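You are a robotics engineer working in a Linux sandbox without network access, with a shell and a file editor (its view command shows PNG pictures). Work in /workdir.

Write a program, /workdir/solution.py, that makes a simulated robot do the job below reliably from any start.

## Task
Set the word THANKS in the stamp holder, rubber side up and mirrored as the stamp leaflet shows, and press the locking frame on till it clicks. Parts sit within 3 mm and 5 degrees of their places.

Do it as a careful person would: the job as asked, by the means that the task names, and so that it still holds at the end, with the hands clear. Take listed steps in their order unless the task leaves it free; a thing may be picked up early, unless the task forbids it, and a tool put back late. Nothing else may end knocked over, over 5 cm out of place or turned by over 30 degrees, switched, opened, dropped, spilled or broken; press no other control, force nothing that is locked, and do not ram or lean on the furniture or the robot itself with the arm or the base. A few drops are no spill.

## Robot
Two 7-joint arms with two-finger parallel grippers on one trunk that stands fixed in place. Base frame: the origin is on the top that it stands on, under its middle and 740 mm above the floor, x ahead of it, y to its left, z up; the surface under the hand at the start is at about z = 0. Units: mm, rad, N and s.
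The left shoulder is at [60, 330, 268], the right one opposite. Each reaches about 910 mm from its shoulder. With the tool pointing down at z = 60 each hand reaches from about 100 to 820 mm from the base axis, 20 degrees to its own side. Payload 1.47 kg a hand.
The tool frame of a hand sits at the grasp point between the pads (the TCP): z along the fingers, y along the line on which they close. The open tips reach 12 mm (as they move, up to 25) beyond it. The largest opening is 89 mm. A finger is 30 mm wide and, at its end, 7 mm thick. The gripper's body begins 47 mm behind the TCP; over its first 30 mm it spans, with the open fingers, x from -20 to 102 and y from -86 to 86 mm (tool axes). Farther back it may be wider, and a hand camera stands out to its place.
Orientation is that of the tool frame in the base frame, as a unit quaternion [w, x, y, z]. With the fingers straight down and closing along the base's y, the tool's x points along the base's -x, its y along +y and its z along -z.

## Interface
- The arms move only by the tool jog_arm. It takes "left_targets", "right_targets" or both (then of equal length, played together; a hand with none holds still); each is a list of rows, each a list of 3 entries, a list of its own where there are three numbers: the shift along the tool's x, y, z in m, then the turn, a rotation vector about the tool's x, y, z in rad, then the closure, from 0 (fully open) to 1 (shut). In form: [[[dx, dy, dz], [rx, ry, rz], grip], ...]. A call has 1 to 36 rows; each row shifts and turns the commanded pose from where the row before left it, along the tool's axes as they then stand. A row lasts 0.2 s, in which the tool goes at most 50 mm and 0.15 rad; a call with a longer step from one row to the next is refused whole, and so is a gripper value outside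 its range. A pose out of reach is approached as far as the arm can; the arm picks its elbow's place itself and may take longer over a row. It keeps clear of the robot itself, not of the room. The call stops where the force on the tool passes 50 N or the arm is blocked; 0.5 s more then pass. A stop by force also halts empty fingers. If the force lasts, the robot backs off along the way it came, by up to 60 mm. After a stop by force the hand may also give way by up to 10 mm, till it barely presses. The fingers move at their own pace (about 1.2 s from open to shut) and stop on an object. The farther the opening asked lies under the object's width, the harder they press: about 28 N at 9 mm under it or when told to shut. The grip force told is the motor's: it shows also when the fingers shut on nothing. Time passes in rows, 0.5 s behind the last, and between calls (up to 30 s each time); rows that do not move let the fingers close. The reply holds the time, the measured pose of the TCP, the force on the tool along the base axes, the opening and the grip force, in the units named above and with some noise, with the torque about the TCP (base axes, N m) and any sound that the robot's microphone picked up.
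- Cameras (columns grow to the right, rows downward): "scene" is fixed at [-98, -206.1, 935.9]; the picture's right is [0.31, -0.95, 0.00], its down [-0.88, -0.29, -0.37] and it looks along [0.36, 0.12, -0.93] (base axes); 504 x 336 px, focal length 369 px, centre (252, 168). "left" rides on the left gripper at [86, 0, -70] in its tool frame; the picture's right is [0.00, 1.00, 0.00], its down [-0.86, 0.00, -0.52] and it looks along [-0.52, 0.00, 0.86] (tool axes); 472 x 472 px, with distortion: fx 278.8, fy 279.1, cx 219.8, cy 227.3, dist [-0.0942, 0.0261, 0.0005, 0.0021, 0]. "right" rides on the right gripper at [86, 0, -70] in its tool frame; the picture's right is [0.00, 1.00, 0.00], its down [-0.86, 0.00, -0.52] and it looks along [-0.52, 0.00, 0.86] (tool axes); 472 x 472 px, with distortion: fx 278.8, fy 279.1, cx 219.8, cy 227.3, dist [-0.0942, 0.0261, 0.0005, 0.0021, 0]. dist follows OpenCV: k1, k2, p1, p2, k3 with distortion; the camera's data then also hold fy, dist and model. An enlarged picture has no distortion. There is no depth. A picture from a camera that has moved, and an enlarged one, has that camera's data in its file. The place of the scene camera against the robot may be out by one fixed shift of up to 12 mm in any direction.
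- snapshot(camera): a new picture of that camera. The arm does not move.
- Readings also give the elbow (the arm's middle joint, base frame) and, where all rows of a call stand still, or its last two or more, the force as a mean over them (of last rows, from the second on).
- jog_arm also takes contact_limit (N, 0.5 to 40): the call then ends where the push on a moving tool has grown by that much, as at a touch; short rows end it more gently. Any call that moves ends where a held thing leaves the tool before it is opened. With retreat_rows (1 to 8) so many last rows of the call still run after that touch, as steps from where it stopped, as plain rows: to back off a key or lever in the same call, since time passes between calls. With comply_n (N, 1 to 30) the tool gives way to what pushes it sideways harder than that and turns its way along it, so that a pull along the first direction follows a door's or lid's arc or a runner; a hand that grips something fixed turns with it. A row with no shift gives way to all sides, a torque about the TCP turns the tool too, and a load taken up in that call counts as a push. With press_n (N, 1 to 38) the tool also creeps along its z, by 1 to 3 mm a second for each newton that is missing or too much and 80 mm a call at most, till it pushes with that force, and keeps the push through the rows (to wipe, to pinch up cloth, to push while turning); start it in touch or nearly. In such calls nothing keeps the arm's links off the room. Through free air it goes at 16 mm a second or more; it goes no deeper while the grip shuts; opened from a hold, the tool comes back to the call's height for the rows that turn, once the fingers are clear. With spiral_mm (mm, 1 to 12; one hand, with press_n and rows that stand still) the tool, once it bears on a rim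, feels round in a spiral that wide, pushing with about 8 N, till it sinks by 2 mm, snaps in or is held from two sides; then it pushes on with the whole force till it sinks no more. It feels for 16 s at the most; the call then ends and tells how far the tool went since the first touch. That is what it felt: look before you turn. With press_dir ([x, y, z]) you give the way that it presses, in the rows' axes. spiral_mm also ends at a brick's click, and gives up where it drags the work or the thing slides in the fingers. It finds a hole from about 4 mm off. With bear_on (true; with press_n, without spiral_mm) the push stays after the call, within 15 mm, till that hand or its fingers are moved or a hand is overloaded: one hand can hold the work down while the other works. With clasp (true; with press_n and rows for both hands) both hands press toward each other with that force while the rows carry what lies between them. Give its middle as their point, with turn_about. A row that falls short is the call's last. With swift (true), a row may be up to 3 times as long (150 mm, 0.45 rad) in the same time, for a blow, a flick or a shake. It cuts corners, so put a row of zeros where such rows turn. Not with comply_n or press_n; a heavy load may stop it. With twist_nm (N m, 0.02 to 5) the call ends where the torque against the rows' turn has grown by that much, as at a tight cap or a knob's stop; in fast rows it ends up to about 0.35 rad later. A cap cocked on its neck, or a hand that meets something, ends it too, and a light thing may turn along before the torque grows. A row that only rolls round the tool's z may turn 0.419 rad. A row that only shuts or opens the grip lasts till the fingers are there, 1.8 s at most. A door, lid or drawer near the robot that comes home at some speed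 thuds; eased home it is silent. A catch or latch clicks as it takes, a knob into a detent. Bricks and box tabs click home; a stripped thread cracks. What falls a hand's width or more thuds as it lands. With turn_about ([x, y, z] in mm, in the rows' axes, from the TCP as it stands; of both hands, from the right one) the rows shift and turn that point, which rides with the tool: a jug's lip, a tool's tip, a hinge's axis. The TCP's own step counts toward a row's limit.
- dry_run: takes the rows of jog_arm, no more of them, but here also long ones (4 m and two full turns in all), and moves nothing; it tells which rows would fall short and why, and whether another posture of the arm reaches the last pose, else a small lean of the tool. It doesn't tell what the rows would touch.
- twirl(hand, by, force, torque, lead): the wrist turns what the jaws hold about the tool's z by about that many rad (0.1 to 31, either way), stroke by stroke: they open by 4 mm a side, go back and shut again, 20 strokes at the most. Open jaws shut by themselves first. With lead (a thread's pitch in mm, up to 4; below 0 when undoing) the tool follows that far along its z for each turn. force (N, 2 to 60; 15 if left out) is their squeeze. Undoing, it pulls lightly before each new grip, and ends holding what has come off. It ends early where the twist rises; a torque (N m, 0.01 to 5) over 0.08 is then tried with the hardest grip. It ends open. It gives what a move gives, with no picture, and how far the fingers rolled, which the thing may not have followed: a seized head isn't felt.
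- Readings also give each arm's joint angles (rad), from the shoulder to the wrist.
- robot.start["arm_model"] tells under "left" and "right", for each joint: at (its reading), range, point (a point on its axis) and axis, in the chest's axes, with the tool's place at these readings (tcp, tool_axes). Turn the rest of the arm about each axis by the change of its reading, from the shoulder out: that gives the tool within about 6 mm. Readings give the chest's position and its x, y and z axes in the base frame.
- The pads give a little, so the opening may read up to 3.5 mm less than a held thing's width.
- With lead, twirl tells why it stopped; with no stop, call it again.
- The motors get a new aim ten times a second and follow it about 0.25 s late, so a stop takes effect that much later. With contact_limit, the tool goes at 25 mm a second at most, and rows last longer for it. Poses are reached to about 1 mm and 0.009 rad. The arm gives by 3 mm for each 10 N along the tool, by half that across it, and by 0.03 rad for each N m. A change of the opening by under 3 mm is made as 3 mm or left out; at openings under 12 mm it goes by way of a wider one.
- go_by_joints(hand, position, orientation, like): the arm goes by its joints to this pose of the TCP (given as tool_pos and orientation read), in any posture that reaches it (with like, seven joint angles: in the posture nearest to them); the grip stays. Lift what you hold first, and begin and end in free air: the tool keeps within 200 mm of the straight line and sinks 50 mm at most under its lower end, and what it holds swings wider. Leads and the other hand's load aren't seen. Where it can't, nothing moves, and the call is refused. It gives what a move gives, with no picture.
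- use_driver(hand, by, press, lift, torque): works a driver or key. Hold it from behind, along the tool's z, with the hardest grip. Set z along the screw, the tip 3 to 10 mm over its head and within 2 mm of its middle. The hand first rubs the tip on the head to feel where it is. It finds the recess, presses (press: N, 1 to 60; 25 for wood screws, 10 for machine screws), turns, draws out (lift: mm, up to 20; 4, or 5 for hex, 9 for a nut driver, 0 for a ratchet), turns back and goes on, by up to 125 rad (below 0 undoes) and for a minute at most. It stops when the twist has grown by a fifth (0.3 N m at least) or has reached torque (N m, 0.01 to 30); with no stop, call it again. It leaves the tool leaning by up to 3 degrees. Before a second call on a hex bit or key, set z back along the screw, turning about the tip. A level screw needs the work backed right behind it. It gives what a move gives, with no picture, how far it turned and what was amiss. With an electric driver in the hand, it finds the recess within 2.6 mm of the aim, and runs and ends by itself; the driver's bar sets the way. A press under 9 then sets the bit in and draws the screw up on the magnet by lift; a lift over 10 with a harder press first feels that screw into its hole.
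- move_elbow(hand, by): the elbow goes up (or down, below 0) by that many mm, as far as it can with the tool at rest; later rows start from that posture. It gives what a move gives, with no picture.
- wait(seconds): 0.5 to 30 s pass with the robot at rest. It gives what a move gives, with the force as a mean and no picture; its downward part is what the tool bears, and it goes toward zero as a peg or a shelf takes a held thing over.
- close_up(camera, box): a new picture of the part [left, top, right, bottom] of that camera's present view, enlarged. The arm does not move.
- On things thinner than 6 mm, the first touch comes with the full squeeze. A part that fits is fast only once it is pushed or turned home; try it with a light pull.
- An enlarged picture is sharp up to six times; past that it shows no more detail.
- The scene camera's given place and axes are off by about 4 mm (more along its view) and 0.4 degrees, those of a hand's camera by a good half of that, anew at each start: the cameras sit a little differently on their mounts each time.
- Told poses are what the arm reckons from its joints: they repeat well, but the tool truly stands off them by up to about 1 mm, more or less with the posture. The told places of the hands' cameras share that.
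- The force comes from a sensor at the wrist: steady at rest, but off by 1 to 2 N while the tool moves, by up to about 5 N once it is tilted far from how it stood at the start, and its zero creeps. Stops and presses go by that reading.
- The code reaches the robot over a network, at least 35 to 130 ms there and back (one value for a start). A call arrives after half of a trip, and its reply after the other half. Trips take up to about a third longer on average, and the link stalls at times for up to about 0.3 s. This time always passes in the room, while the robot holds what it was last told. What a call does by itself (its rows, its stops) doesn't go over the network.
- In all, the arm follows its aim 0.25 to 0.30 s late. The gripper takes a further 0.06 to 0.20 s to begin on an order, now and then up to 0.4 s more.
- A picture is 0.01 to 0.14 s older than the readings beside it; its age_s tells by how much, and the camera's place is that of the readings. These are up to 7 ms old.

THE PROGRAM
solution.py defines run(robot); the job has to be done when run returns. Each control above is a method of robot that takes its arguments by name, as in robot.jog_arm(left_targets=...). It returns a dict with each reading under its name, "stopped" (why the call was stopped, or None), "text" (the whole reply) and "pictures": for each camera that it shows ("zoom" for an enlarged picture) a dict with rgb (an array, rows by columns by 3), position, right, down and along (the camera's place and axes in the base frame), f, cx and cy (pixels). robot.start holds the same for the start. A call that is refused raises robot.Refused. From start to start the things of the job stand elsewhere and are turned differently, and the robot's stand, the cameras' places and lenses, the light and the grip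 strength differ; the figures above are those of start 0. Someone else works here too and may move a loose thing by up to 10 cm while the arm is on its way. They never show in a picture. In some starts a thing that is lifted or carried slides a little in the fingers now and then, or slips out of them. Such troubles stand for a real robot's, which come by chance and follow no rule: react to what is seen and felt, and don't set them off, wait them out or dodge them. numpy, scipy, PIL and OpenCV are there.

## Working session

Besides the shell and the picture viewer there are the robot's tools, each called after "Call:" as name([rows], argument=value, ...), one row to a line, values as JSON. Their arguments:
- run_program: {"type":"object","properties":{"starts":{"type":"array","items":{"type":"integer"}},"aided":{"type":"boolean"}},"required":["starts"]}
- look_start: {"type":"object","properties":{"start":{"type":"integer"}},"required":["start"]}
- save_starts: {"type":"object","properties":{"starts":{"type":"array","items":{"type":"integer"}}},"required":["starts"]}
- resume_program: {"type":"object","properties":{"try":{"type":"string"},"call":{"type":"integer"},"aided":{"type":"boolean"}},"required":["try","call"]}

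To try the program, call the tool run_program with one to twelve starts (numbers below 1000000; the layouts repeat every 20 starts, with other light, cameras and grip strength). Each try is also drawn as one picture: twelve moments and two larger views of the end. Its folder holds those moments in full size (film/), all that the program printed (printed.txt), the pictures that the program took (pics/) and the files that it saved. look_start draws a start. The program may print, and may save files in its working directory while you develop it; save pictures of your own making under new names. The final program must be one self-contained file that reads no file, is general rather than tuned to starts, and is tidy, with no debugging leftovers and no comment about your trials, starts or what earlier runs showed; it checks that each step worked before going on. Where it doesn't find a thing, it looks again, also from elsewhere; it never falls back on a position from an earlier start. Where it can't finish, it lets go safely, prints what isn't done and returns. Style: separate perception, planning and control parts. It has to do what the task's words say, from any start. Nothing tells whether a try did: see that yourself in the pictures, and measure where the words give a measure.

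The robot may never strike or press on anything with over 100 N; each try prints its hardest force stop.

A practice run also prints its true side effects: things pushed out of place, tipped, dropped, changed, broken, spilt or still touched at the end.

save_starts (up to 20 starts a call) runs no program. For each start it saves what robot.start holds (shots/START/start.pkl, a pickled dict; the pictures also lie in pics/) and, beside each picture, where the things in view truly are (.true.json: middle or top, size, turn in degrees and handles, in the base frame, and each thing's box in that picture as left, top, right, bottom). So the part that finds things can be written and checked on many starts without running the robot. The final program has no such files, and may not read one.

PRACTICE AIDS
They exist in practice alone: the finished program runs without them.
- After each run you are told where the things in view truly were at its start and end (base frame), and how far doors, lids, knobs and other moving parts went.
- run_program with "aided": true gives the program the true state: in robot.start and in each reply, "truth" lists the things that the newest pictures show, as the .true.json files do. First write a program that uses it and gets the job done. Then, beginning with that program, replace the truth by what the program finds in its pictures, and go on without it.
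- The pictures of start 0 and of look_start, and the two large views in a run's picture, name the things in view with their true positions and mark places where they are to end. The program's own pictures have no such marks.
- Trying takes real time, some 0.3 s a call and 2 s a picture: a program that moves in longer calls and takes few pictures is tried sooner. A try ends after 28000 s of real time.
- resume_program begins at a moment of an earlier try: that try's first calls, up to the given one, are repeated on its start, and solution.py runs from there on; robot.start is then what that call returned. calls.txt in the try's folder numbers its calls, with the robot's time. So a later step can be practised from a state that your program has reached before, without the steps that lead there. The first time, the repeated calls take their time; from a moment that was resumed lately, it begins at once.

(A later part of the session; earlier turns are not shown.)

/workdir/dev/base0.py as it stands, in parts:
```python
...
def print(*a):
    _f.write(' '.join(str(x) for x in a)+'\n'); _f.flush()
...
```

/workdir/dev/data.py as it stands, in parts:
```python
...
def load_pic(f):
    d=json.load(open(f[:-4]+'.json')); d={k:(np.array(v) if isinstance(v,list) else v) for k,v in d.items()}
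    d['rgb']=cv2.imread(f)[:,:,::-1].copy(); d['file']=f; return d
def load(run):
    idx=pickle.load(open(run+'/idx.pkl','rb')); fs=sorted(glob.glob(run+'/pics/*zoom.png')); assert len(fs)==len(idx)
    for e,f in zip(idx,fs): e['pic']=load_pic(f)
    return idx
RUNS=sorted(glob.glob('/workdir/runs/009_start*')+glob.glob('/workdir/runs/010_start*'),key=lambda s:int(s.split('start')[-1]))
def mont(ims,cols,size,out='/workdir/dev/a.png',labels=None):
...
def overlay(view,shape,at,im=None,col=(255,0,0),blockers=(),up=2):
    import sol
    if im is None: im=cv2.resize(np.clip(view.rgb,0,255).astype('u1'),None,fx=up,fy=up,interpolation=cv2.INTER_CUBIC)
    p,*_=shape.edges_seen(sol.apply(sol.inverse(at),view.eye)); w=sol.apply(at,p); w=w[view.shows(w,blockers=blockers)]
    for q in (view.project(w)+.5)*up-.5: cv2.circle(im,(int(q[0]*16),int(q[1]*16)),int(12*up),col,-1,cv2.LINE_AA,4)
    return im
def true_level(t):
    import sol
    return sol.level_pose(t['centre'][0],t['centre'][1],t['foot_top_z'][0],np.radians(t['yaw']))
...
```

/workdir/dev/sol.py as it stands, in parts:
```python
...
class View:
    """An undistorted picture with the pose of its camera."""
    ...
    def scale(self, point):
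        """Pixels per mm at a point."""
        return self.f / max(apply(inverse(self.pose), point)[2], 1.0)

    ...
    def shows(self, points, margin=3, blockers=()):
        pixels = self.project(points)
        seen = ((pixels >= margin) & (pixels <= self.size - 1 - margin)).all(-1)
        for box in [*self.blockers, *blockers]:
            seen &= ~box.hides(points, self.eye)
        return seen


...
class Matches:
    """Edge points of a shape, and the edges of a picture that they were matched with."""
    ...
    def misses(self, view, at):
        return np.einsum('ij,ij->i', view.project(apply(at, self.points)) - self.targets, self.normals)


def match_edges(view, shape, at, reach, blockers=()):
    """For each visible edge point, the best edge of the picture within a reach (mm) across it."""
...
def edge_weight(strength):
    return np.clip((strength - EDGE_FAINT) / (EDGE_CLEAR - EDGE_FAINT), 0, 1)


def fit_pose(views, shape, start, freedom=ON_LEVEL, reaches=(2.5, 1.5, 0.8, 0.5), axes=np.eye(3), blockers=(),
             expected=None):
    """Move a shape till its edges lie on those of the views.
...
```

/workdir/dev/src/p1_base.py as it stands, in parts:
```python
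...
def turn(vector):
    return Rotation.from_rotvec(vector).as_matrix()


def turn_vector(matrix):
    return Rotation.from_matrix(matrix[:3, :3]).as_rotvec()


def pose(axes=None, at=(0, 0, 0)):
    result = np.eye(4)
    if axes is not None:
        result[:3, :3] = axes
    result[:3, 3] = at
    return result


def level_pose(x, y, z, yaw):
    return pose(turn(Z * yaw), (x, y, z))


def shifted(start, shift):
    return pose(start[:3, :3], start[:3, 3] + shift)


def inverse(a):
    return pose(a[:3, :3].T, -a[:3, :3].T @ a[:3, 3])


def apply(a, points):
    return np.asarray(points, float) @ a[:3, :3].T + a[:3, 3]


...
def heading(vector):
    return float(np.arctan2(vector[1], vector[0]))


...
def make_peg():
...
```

View /workdir/dev/a.png

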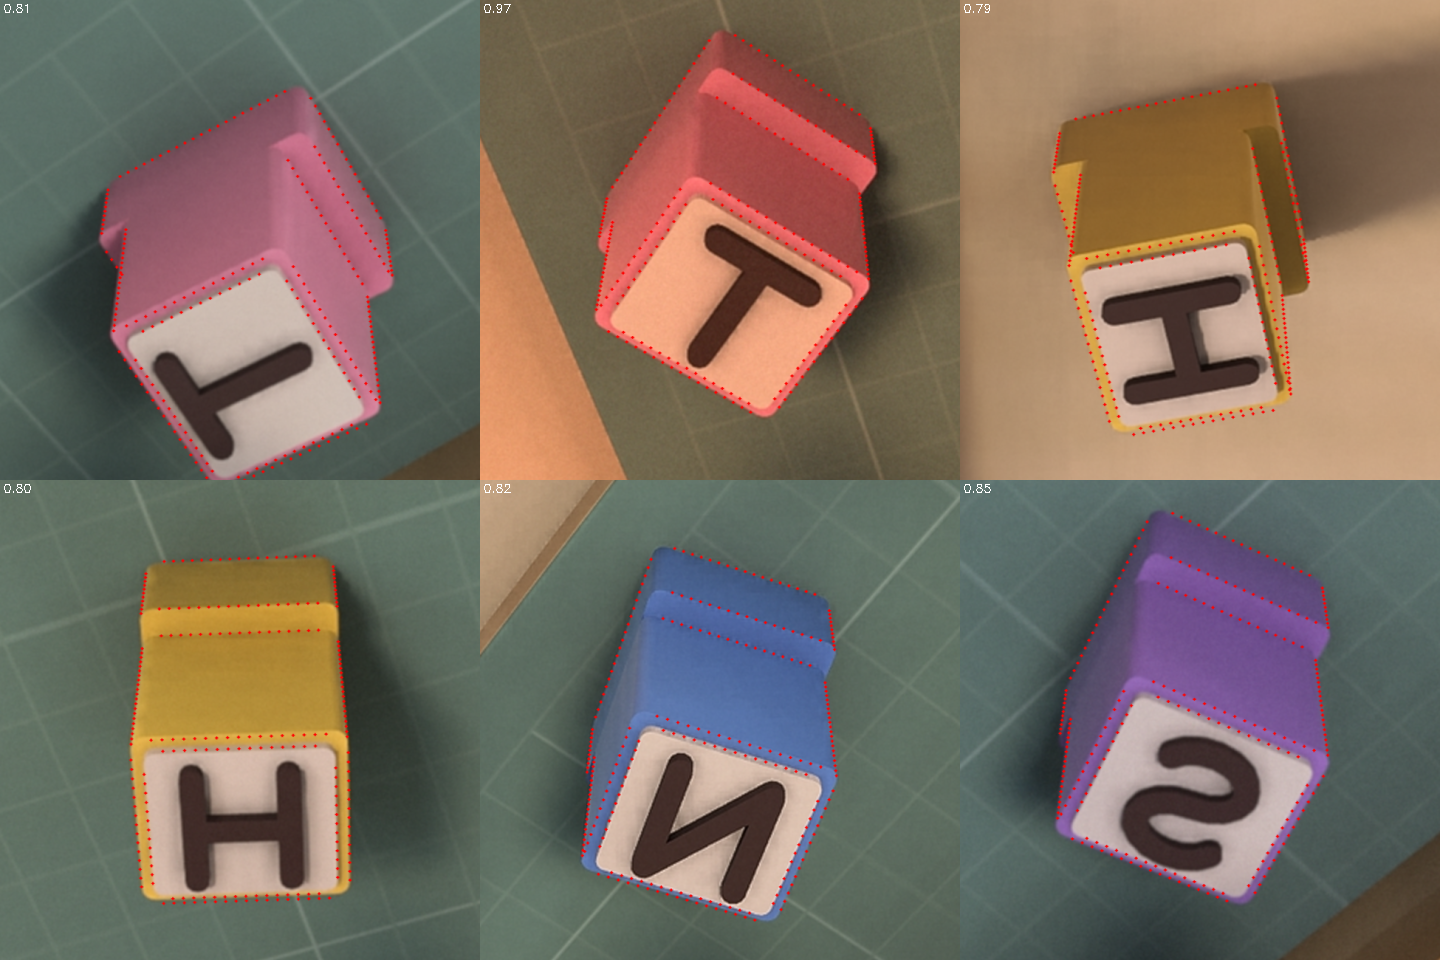

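```bash
cd /workdir/dev; cat > dims.py <<'E'
from data import *; import sol; from sol import *
FIX=pickle.load(open('fix.pkl','rb'))
S=[]
for r in RUNS:
    for e in load(r):
        if e['tag'].startswith('hover'):
            t=e['truth'][e['tag'][6:]]
            if t['tilt']: continue
            v=View(e['pic'],FIX[r,e['hand']]); T=true_level(t)
            if v.scale(T[:3,3])<6 or not v.shows(apply(T,[[0,0,0],[0,0,36]]),40).all(): continue
            f=fit_pose([v],PEG,T,reaches=(2,1.2,.8,.5))
            if f.support>.5: S.append([v,f.pose,1,[]])
R5='../runs/005_start19/pics/'
tool=pose(turn(Z*-np.pi/2)@np.diag([-1.,1,-1]),[299.8,-59.5,230.7])
bl=[Box((-17,s*9.2,-20),(17,s*26,28),tool) for s in (1,-1)]
for n in ('012','017','022'):
    v=View(load_pic(R5+n+'_zoom.png')); T=level_pose(299.8,-59.5,187,-np.pi/2)
    c=[fit_pose([v],PEG,shifted(T,d),freedom=(9,9,9,.02,.02,.03),reaches=(3,2,1.2,.8,.5),blockers=bl) for d in itertools.product((-4,0,4),repeat=3)]
    f=max(c,key=lambda f:f.support); print(n,f.support,f.pose[:3,3]); 
    if f.support>.55: S.append([v,f.pose,0,bl])
d=np.array([10,12,10,9,8.75,7.75,11.7,33.3,34.4,1.2])
def build(d):
    sol.PEG_FOOT,sol.PEG_BODY,sol.PEG_PAD=tuple(d[:2]),tuple(d[2:4]),tuple(d[4:6]); sol.PEG_SHOULDER,sol.PEG_BODY_TOP,sol.PEG_PAD_TOP=d[6:9]; sol.PEG_HEIGHT=d[8]+.5
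    return sol.make_peg()
for it in range(4):
    shp=build(d); M=[]
    for s in S:
        f=fit_pose([s[0]],shp,s[1],freedom=(9,9,1,.004,.004,.1) if s[2] else (9,9,9,.02,.02,.02),reaches=(.8,.5,.4),blockers=s[3]); s[1]=f.pose
        M.append((s,f,match_edges(s[0],shp,f.pose,.45,s[3])))
    def warp(P,q):
        P=P.copy(); x,y,z=np.abs(P[:,0]),np.abs(P[:,1]),P[:,2].copy(); sx,sy=np.sign(P[:,0]),np.sign(P[:,1])
        foot=(z<d[6]-.1)|((z<d[6]+.1)&(y>11)); pad=(z>d[7]-.01)&(x<9)&(y<8); body=~foot&~pad
        up=(np.abs(z[:,None]-np.r_[0,d[6:9]])>.01).all(1)
        for m,(hx,hy) in ((foot,d[:2]),(body,d[2:4])):
            k=m&up; o=np.c_[(x[k]-hx+1.2)/1.2,(y[k]-hy+1.2)/1.2]; P[k,:2]+=np.c_[sx[k],sy[k]]*(o-1)*q[9]
        for k,m in enumerate((foot,body,pad)): P[m,0]+=sx[m]*q[2*k]; P[m,1]+=sy[m]*q[2*k+1]
        for k in (6,7,8): P[np.abs(z-d[k])<.01,2]+=q[k]
        return P
    def res(p):
        o=[p[:4]/.01]
        for (s,f,m),q in zip(M,p[10:].reshape(-1,6)):
            at=f.pose@pose(turn(q[3:]),q[:3]); mm=Matches(warp(m.points,p),m.normals,m.targets,m.strength)
            o+= [np.arcsinh(mm.misses(s[0],at)/.5)*edge_weight(m.strength)*(.5 if s[2] else 1.),[s[2]*(at[2,3]-round(f.pose[2,3]/10)*10)/.5],s[2]*turn_vector(at@inverse(level_pose(0,0,0,heading(at[:3,0]))))[:2]/.003,q/9]
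        return np.concatenate(o)
    p=least_squares(res,np.zeros(10+6*len(M)),max_nfev=6).x
    d[4:9]+=p[4:9]; print(d.round(2),'r',round(1.2+p[9],2),np.mean([f.support for s,f,m in M]),np.mean([f.pose[2,3]-round(f.pose[2,3]/10)*10 for s,f,m in M if s[2]]))
shp=build(d)
mont([overlay(s[0],shp,s[1],blockers=s[3]) for s in S if not s[2]],3,500)
E
python3 dims.py
```

```text
012 0.7982805967330933 [302.5571467  -64.33892913 186.25269492]
017 0.84375 [299.29555133 -60.05885364 187.32128239]
022 0.8012422323226929 [299.72523166 -61.61506781 187.83187996]
[10.   12.   10.    9.    8.76  7.77 11.62 32.98 34.24  1.2 ] r 1.28 0.8580789205275083 -0.055299397599461154
[10.   12.   10.    9.    8.77  7.78 11.61 32.97 34.24  1.2 ] r 1.27 0.8698664464448628 0.28025480134734665
[10.   12.   10.    9.    8.77  7.78 11.61 32.97 34.24  1.2 ] r 1.27 0.8709589446845808 0.2676246412121666
[10.   12.   10.    9.    8.77  7.78 11.61 32.97 34.24  1.2 ] r 1.27 0.8703795059731132 0.2536530694844132
```

View /workdir/dev/a.png

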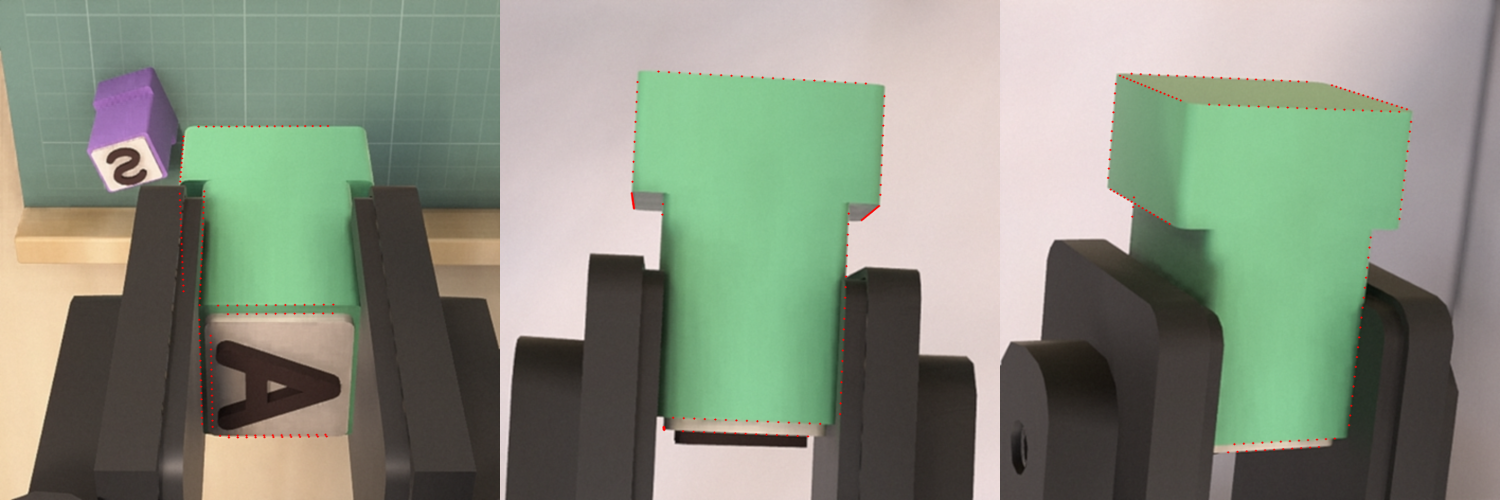

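```bash
cd /workdir/dev; ls; cat build.sh; cat src/p1_base.py
```

```text
a.png
b.png
base0.py
build.sh
data.py
dims.py
fix.pkl
letters.pkl
m0.png
m1.png
mont.py
sol.py
src
#!/bin/bash
cd /workdir/dev; cat src/p*.py > sol.py
"""Set THANKS in the stamp holder, mirrored as the leaflet shows, and click the locking frame on.

Parts of the program: geometry, the kit, perception, planning, control, the job.
Lengths are in mm, angles in rad, poses are 4 x 4 matrices in the base frame.
"""
import itertools
import re
from dataclasses import dataclass, field

import cv2
import numpy as np
from scipy.optimize import least_squares
from scipy.spatial.transform import Rotation

# ======================================================================================
# Geometry
# ======================================================================================

X, Y, Z = np.eye(3)
DEG = np.pi / 180


def turn(vector):
    return Rotation.from_rotvec(vector).as_matrix()


def turn_vector(matrix):
    return Rotation.from_matrix(matrix[:3, :3]).as_rotvec()


def pose(axes=None, at=(0, 0, 0)):
    result = np.eye(4)
    if axes is not None:
        result[:3, :3] = axes
    result[:3, 3] = at
    return result


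def level_pose(x, y, z, yaw):
    return pose(turn(Z * yaw), (x, y, z))


def shifted(start, shift):
    return pose(start[:3, :3], start[:3, 3] + shift)


def inverse(a):
    return pose(a[:3, :3].T, -a[:3, :3].T @ a[:3, 3])


def apply(a, points):
    return np.asarray(points, float) @ a[:3, :3].T + a[:3, 3]


def unit(vector):
    return vector / (np.linalg.norm(vector, axis=-1, keepdims=True) + 1e-12)


def wrap(angle):
    return (angle + np.pi) % (2 * np.pi) - np.pi


def heading(vector):
    return float(np.arctan2(vector[1], vector[0]))


def angle_between(a, b):
    return float(np.arccos(np.clip(unit(a) @ unit(b), -1, 1)))


def gap(a, b):
    """Distance and angle between two poses."""
    return np.linalg.norm(a[:3, 3] - b[:3, 3]), np.linalg.norm(turn_vector(inverse(a) @ b))


class Box:
    """A cuboid, given by two corners in a frame of its own."""

    def __init__(self, low, high, frame=None):
        low, high = np.array(low, float), np.array(high, float)
        self.half = np.abs(high - low) / 2
        self.pose = (np.eye(4) if frame is None else frame) @ pose(at=(low + high) / 2)

    def placed(self, frame, grown=0.0):
        return Box(-self.half - grown, self.half + grown, frame @ self.pose)

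    def distance(self, points):
        excess = np.abs(apply(inverse(self.pose), points)) - self.half
        return np.linalg.norm(np.maximum(excess, 0), axis=-1) + np.minimum(excess.max(-1), 0)

    def hides(self, points, eye):
        """Whether the box lies between the eye and each point."""
        local = inverse(self.pose)
        start = apply(local, points)
        way = apply(local, eye) - start
        way[np.abs(way) < 1e-9] = 1e-9
        a, b = (-self.half - start) / way, (self.half - start) / way
        enter, leave = np.minimum(a, b).max(-1), np.maximum(a, b).min(-1)
        return (enter < leave) & (leave > 0) & (enter < 1)

    def corners(self):
        return apply(self.pose, np.array(list(itertools.product((-1, 1), repeat=3))) * self.half)

    def skin(self, step):
        """Points on the surface, at most a step apart."""
        ticks = [np.linspace(-h, h, int(np.ceil(2 * h / step)) + 1) for h in self.half]
        grid = np.stack(np.meshgrid(*ticks), -1).reshape(-1, 3)
        return apply(self.pose, grid[(np.abs(grid) > self.half - 1e-6).any(1)])


class Shape:
    """A solid as boxes, and as the edges that a camera sees of it.

    Each edge point has a direction and the normals of the two faces that meet in it. It shows when
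    the number of these faces that look at the eye lies in its range. With light_top, the first
    face is lighter than what lies beyond the edge.
    """

    RIDGE, OUTLINE, GROOVE = (1, 2), (1, 1), (2, 2)

    def __init__(self, step, light_top=False):
        self.step, self.light_top = step, light_top
        self.boxes = []
        self.table = np.zeros((0, 14))

    def line(self, start, end, face_a, face_b, shows):
        start, end = np.array(start, float), np.array(end, float)
        count = max(2, int(round(np.linalg.norm(end - start) / self.step)))
        points = start + np.outer((np.arange(count) + 0.5) / count, end - start)
        rest = np.r_[unit(end - start), face_a, face_b, shows]
        self.table = np.vstack([self.table, np.hstack([points, np.tile(rest, (count, 1))])])

    def ring(self, half, z, radius, face, shows, middle=(0, 0), sides=(X, -X, Y, -Y), outward=1):
        """The straight parts of a level rectangle with rounded corners."""
        half = np.r_[half, 0]
        for side in sides:
            along = np.cross(Z, side)
            centre = np.r_[middle, z] + side * half
            reach = along * (np.abs(along) @ half - radius - 0.3)
            self.line(centre - reach, centre + reach, face, outward * side, shows)

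    def uprights(self, half, low, high, radius, middle=(0, 0)):
        """The outlines of the four rounded upright corners of a prism."""
        for angle in (np.arange(12) + 0.5) * np.pi / 6:
            out, before, after = (turn(Z * (angle + d)) @ X for d in (0, -np.pi / 12, np.pi / 12))
            foot = np.r_[middle, 0] + np.sign(out) * (np.r_[half, 0] - radius) * (1, 1, 0) + radius * out
            self.line(foot + Z * (low + 0.5), foot + Z * (high - 0.5), before, after, self.OUTLINE)

    def block(self, half, low, high, middle=(0, 0)):
        self.boxes.append(Box(np.r_[np.subtract(middle, half), low], np.r_[np.add(middle, half), high]))

    def edges_seen(self, eye):
        """Points, directions and outward directions of the edges that show from an eye in the shape's frame."""
        points = self.table[:, :3]
        view = eye - points
        facing = sum(np.einsum('ij,ij->i', self.table[:, k:k + 3], view) > 0 for k in (6, 9))
        rows = self.table[(facing >= self.table[:, 12]) & (facing <= self.table[:, 13])]
        for box in self.boxes:
            rows = rows[~box.placed(np.eye(4), -0.45).hides(rows[:, :3], eye)]
        return rows[:, :3], rows[:, 3:6], rows[:, 9:12]

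    def solids(self, at, grown=0.0):
        return [box.placed(at, grown) for box in self.boxes]


# ======================================================================================
# The kit
# ======================================================================================
# Each part's frame lies in the middle of its underside, z up. A peg's letter has its top
# toward +y. The holder's x runs along the row toward the word's first letter.

WORD = 'THANKS'
MAT_TOP = 10.0
PEG_FOOT, PEG_BODY, PEG_PAD = (10.0, 12.0), (10.0, 9.0), (8.8, 7.8)
PEG_SHOULDER, PEG_BODY_TOP, PEG_PAD_TOP, PEG_HEIGHT = 12.0, 34.0, 35.0, 36.0
HOLDER_HALF, HOLDER_HEIGHT = (83.8, 23.0), 22.0
POCKET_HALF, POCKET_PITCH, POCKET_DEPTH = (10.3, 12.3), 23.1, 12.0
FRAME_HALF, FRAME_WINDOW = (88.0, 23.0), (68.3, 9.5)
FRAME_TAB, FRAME_HEIGHT = 10.0, 16.0
LEAFLET_HALF_WIDTH, LEAFLET_LENGTH, LEAFLET_LEAN = 210.0, 300.0, 28 * DEG

STROKE_WIDTH = 2.35
_S_HALF = [(-3.9, 3.9), (-2.2, 5.2), (0, 5.5), (2.4, 5.1), (3.8, 3.9), (4.1, 2.6), (3.0, 1.0), (0, 0)]
STROKES = {
    'T': [[(-5, 5.5), (5, 5.5)], [(0, 5.5), (0, -5.5)]],
    'H': [[(-4.5, -5.5), (-4.5, 5.5)], [(4.5, -5.5), (4.5, 5.5)], [(-4.5, 0), (4.5, 0)]],
    'A': [[(-5, -5.5), (0, 5.5), (5, -5.5)], [(-3.5, -2.4), (3.5, -2.4)]],
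    'N': [[(-4.5, 5.5), (-4.5, -5.5), (4.5, 5.5), (4.5, -5.5)]],
    'K': [[(4, -5.5), (4, 5.5)], [(4, -0.8), (-4.5, 5.5)], [(1.2, 1.1), (-4.7, -5.5)]],
    'S': [_S_HALF, [(-x, -y) for x, y in _S_HALF]],
}
SAME_UPSIDE_DOWN = 'HNS'


def pocket_x(index):
    return (2.5 - index) * POCKET_PITCH


def make_peg():
    shape = Shape(1.0)
    shape.block(PEG_FOOT, 0, PEG_SHOULDER)
    shape.block(PEG_BODY, PEG_SHOULDER, PEG_BODY_TOP)
    shape.block(PEG_PAD, PEG_BODY_TOP, PEG_HEIGHT - 0.5)
    shape.ring(PEG_FOOT, 0, 1.2, -Z, Shape.RIDGE)
    shape.ring(PEG_FOOT, PEG_SHOULDER, 1.2, Z, Shape.RIDGE, sides=(Y, -Y))
    shape.ring(PEG_BODY, PEG_SHOULDER, 1.2, Z, Shape.GROOVE, sides=(Y, -Y))
    shape.ring(PEG_BODY, PEG_BODY_TOP, 1.2, Z, Shape.RIDGE)
    shape.ring(PEG_PAD, PEG_BODY_TOP, 1.0, Z, Shape.GROOVE)
    shape.ring(PEG_PAD, PEG_PAD_TOP, 1.0, Z, Shape.OUTLINE)
    shape.uprights(PEG_FOOT, 0, PEG_SHOULDER, 1.2)
    shape.uprights(PEG_BODY, PEG_SHOULDER, PEG_BODY_TOP, 1.2)
    return shape


def make_holder():
    shape = Shape(2.0, light_top=True)
    shape.block(HOLDER_HALF, 0, HOLDER_HEIGHT)
    shape.ring(HOLDER_HALF, HOLDER_HEIGHT, 3.0, Z, Shape.RIDGE)
    for index in range(len(WORD)):
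        shape.ring(POCKET_HALF, HOLDER_HEIGHT, 0.5, Z, Shape.RIDGE, (pocket_x(index), 0), outward=-1)
    return shape


def make_frame():
    shape = Shape(2.0, light_top=True)
    rail = (FRAME_HALF[1] - FRAME_WINDOW[1]) / 2
    end = (FRAME_HALF[0] - FRAME_WINDOW[0]) / 2
    for sign in (-1, 1):
        shape.block((FRAME_HALF[0], rail), FRAME_TAB, FRAME_HEIGHT, (0, sign * (FRAME_HALF[1] - rail)))
        shape.block((end, FRAME_HALF[1]), FRAME_TAB, FRAME_HEIGHT, (sign * (FRAME_HALF[0] - end), 0))
        shape.block((1.8, 13), 0, FRAME_TAB, (sign * (FRAME_HALF[0] - 1.8), 0))
    shape.ring(FRAME_HALF, FRAME_HEIGHT, 3.0, Z, Shape.RIDGE)
    shape.ring(FRAME_HALF, FRAME_TAB, 3.0, -Z, Shape.OUTLINE)
    shape.ring(FRAME_WINDOW, FRAME_HEIGHT, 0.5, Z, Shape.RIDGE, outward=-1)
    shape.ring(FRAME_WINDOW, FRAME_TAB, 0.5, -Z, Shape.OUTLINE, outward=-1)
    return shape


PEG, HOLDER, FRAME = make_peg(), make_holder(), make_frame()
PEG_MIDDLE = np.array([0, 0, PEG_HEIGHT / 2])
```

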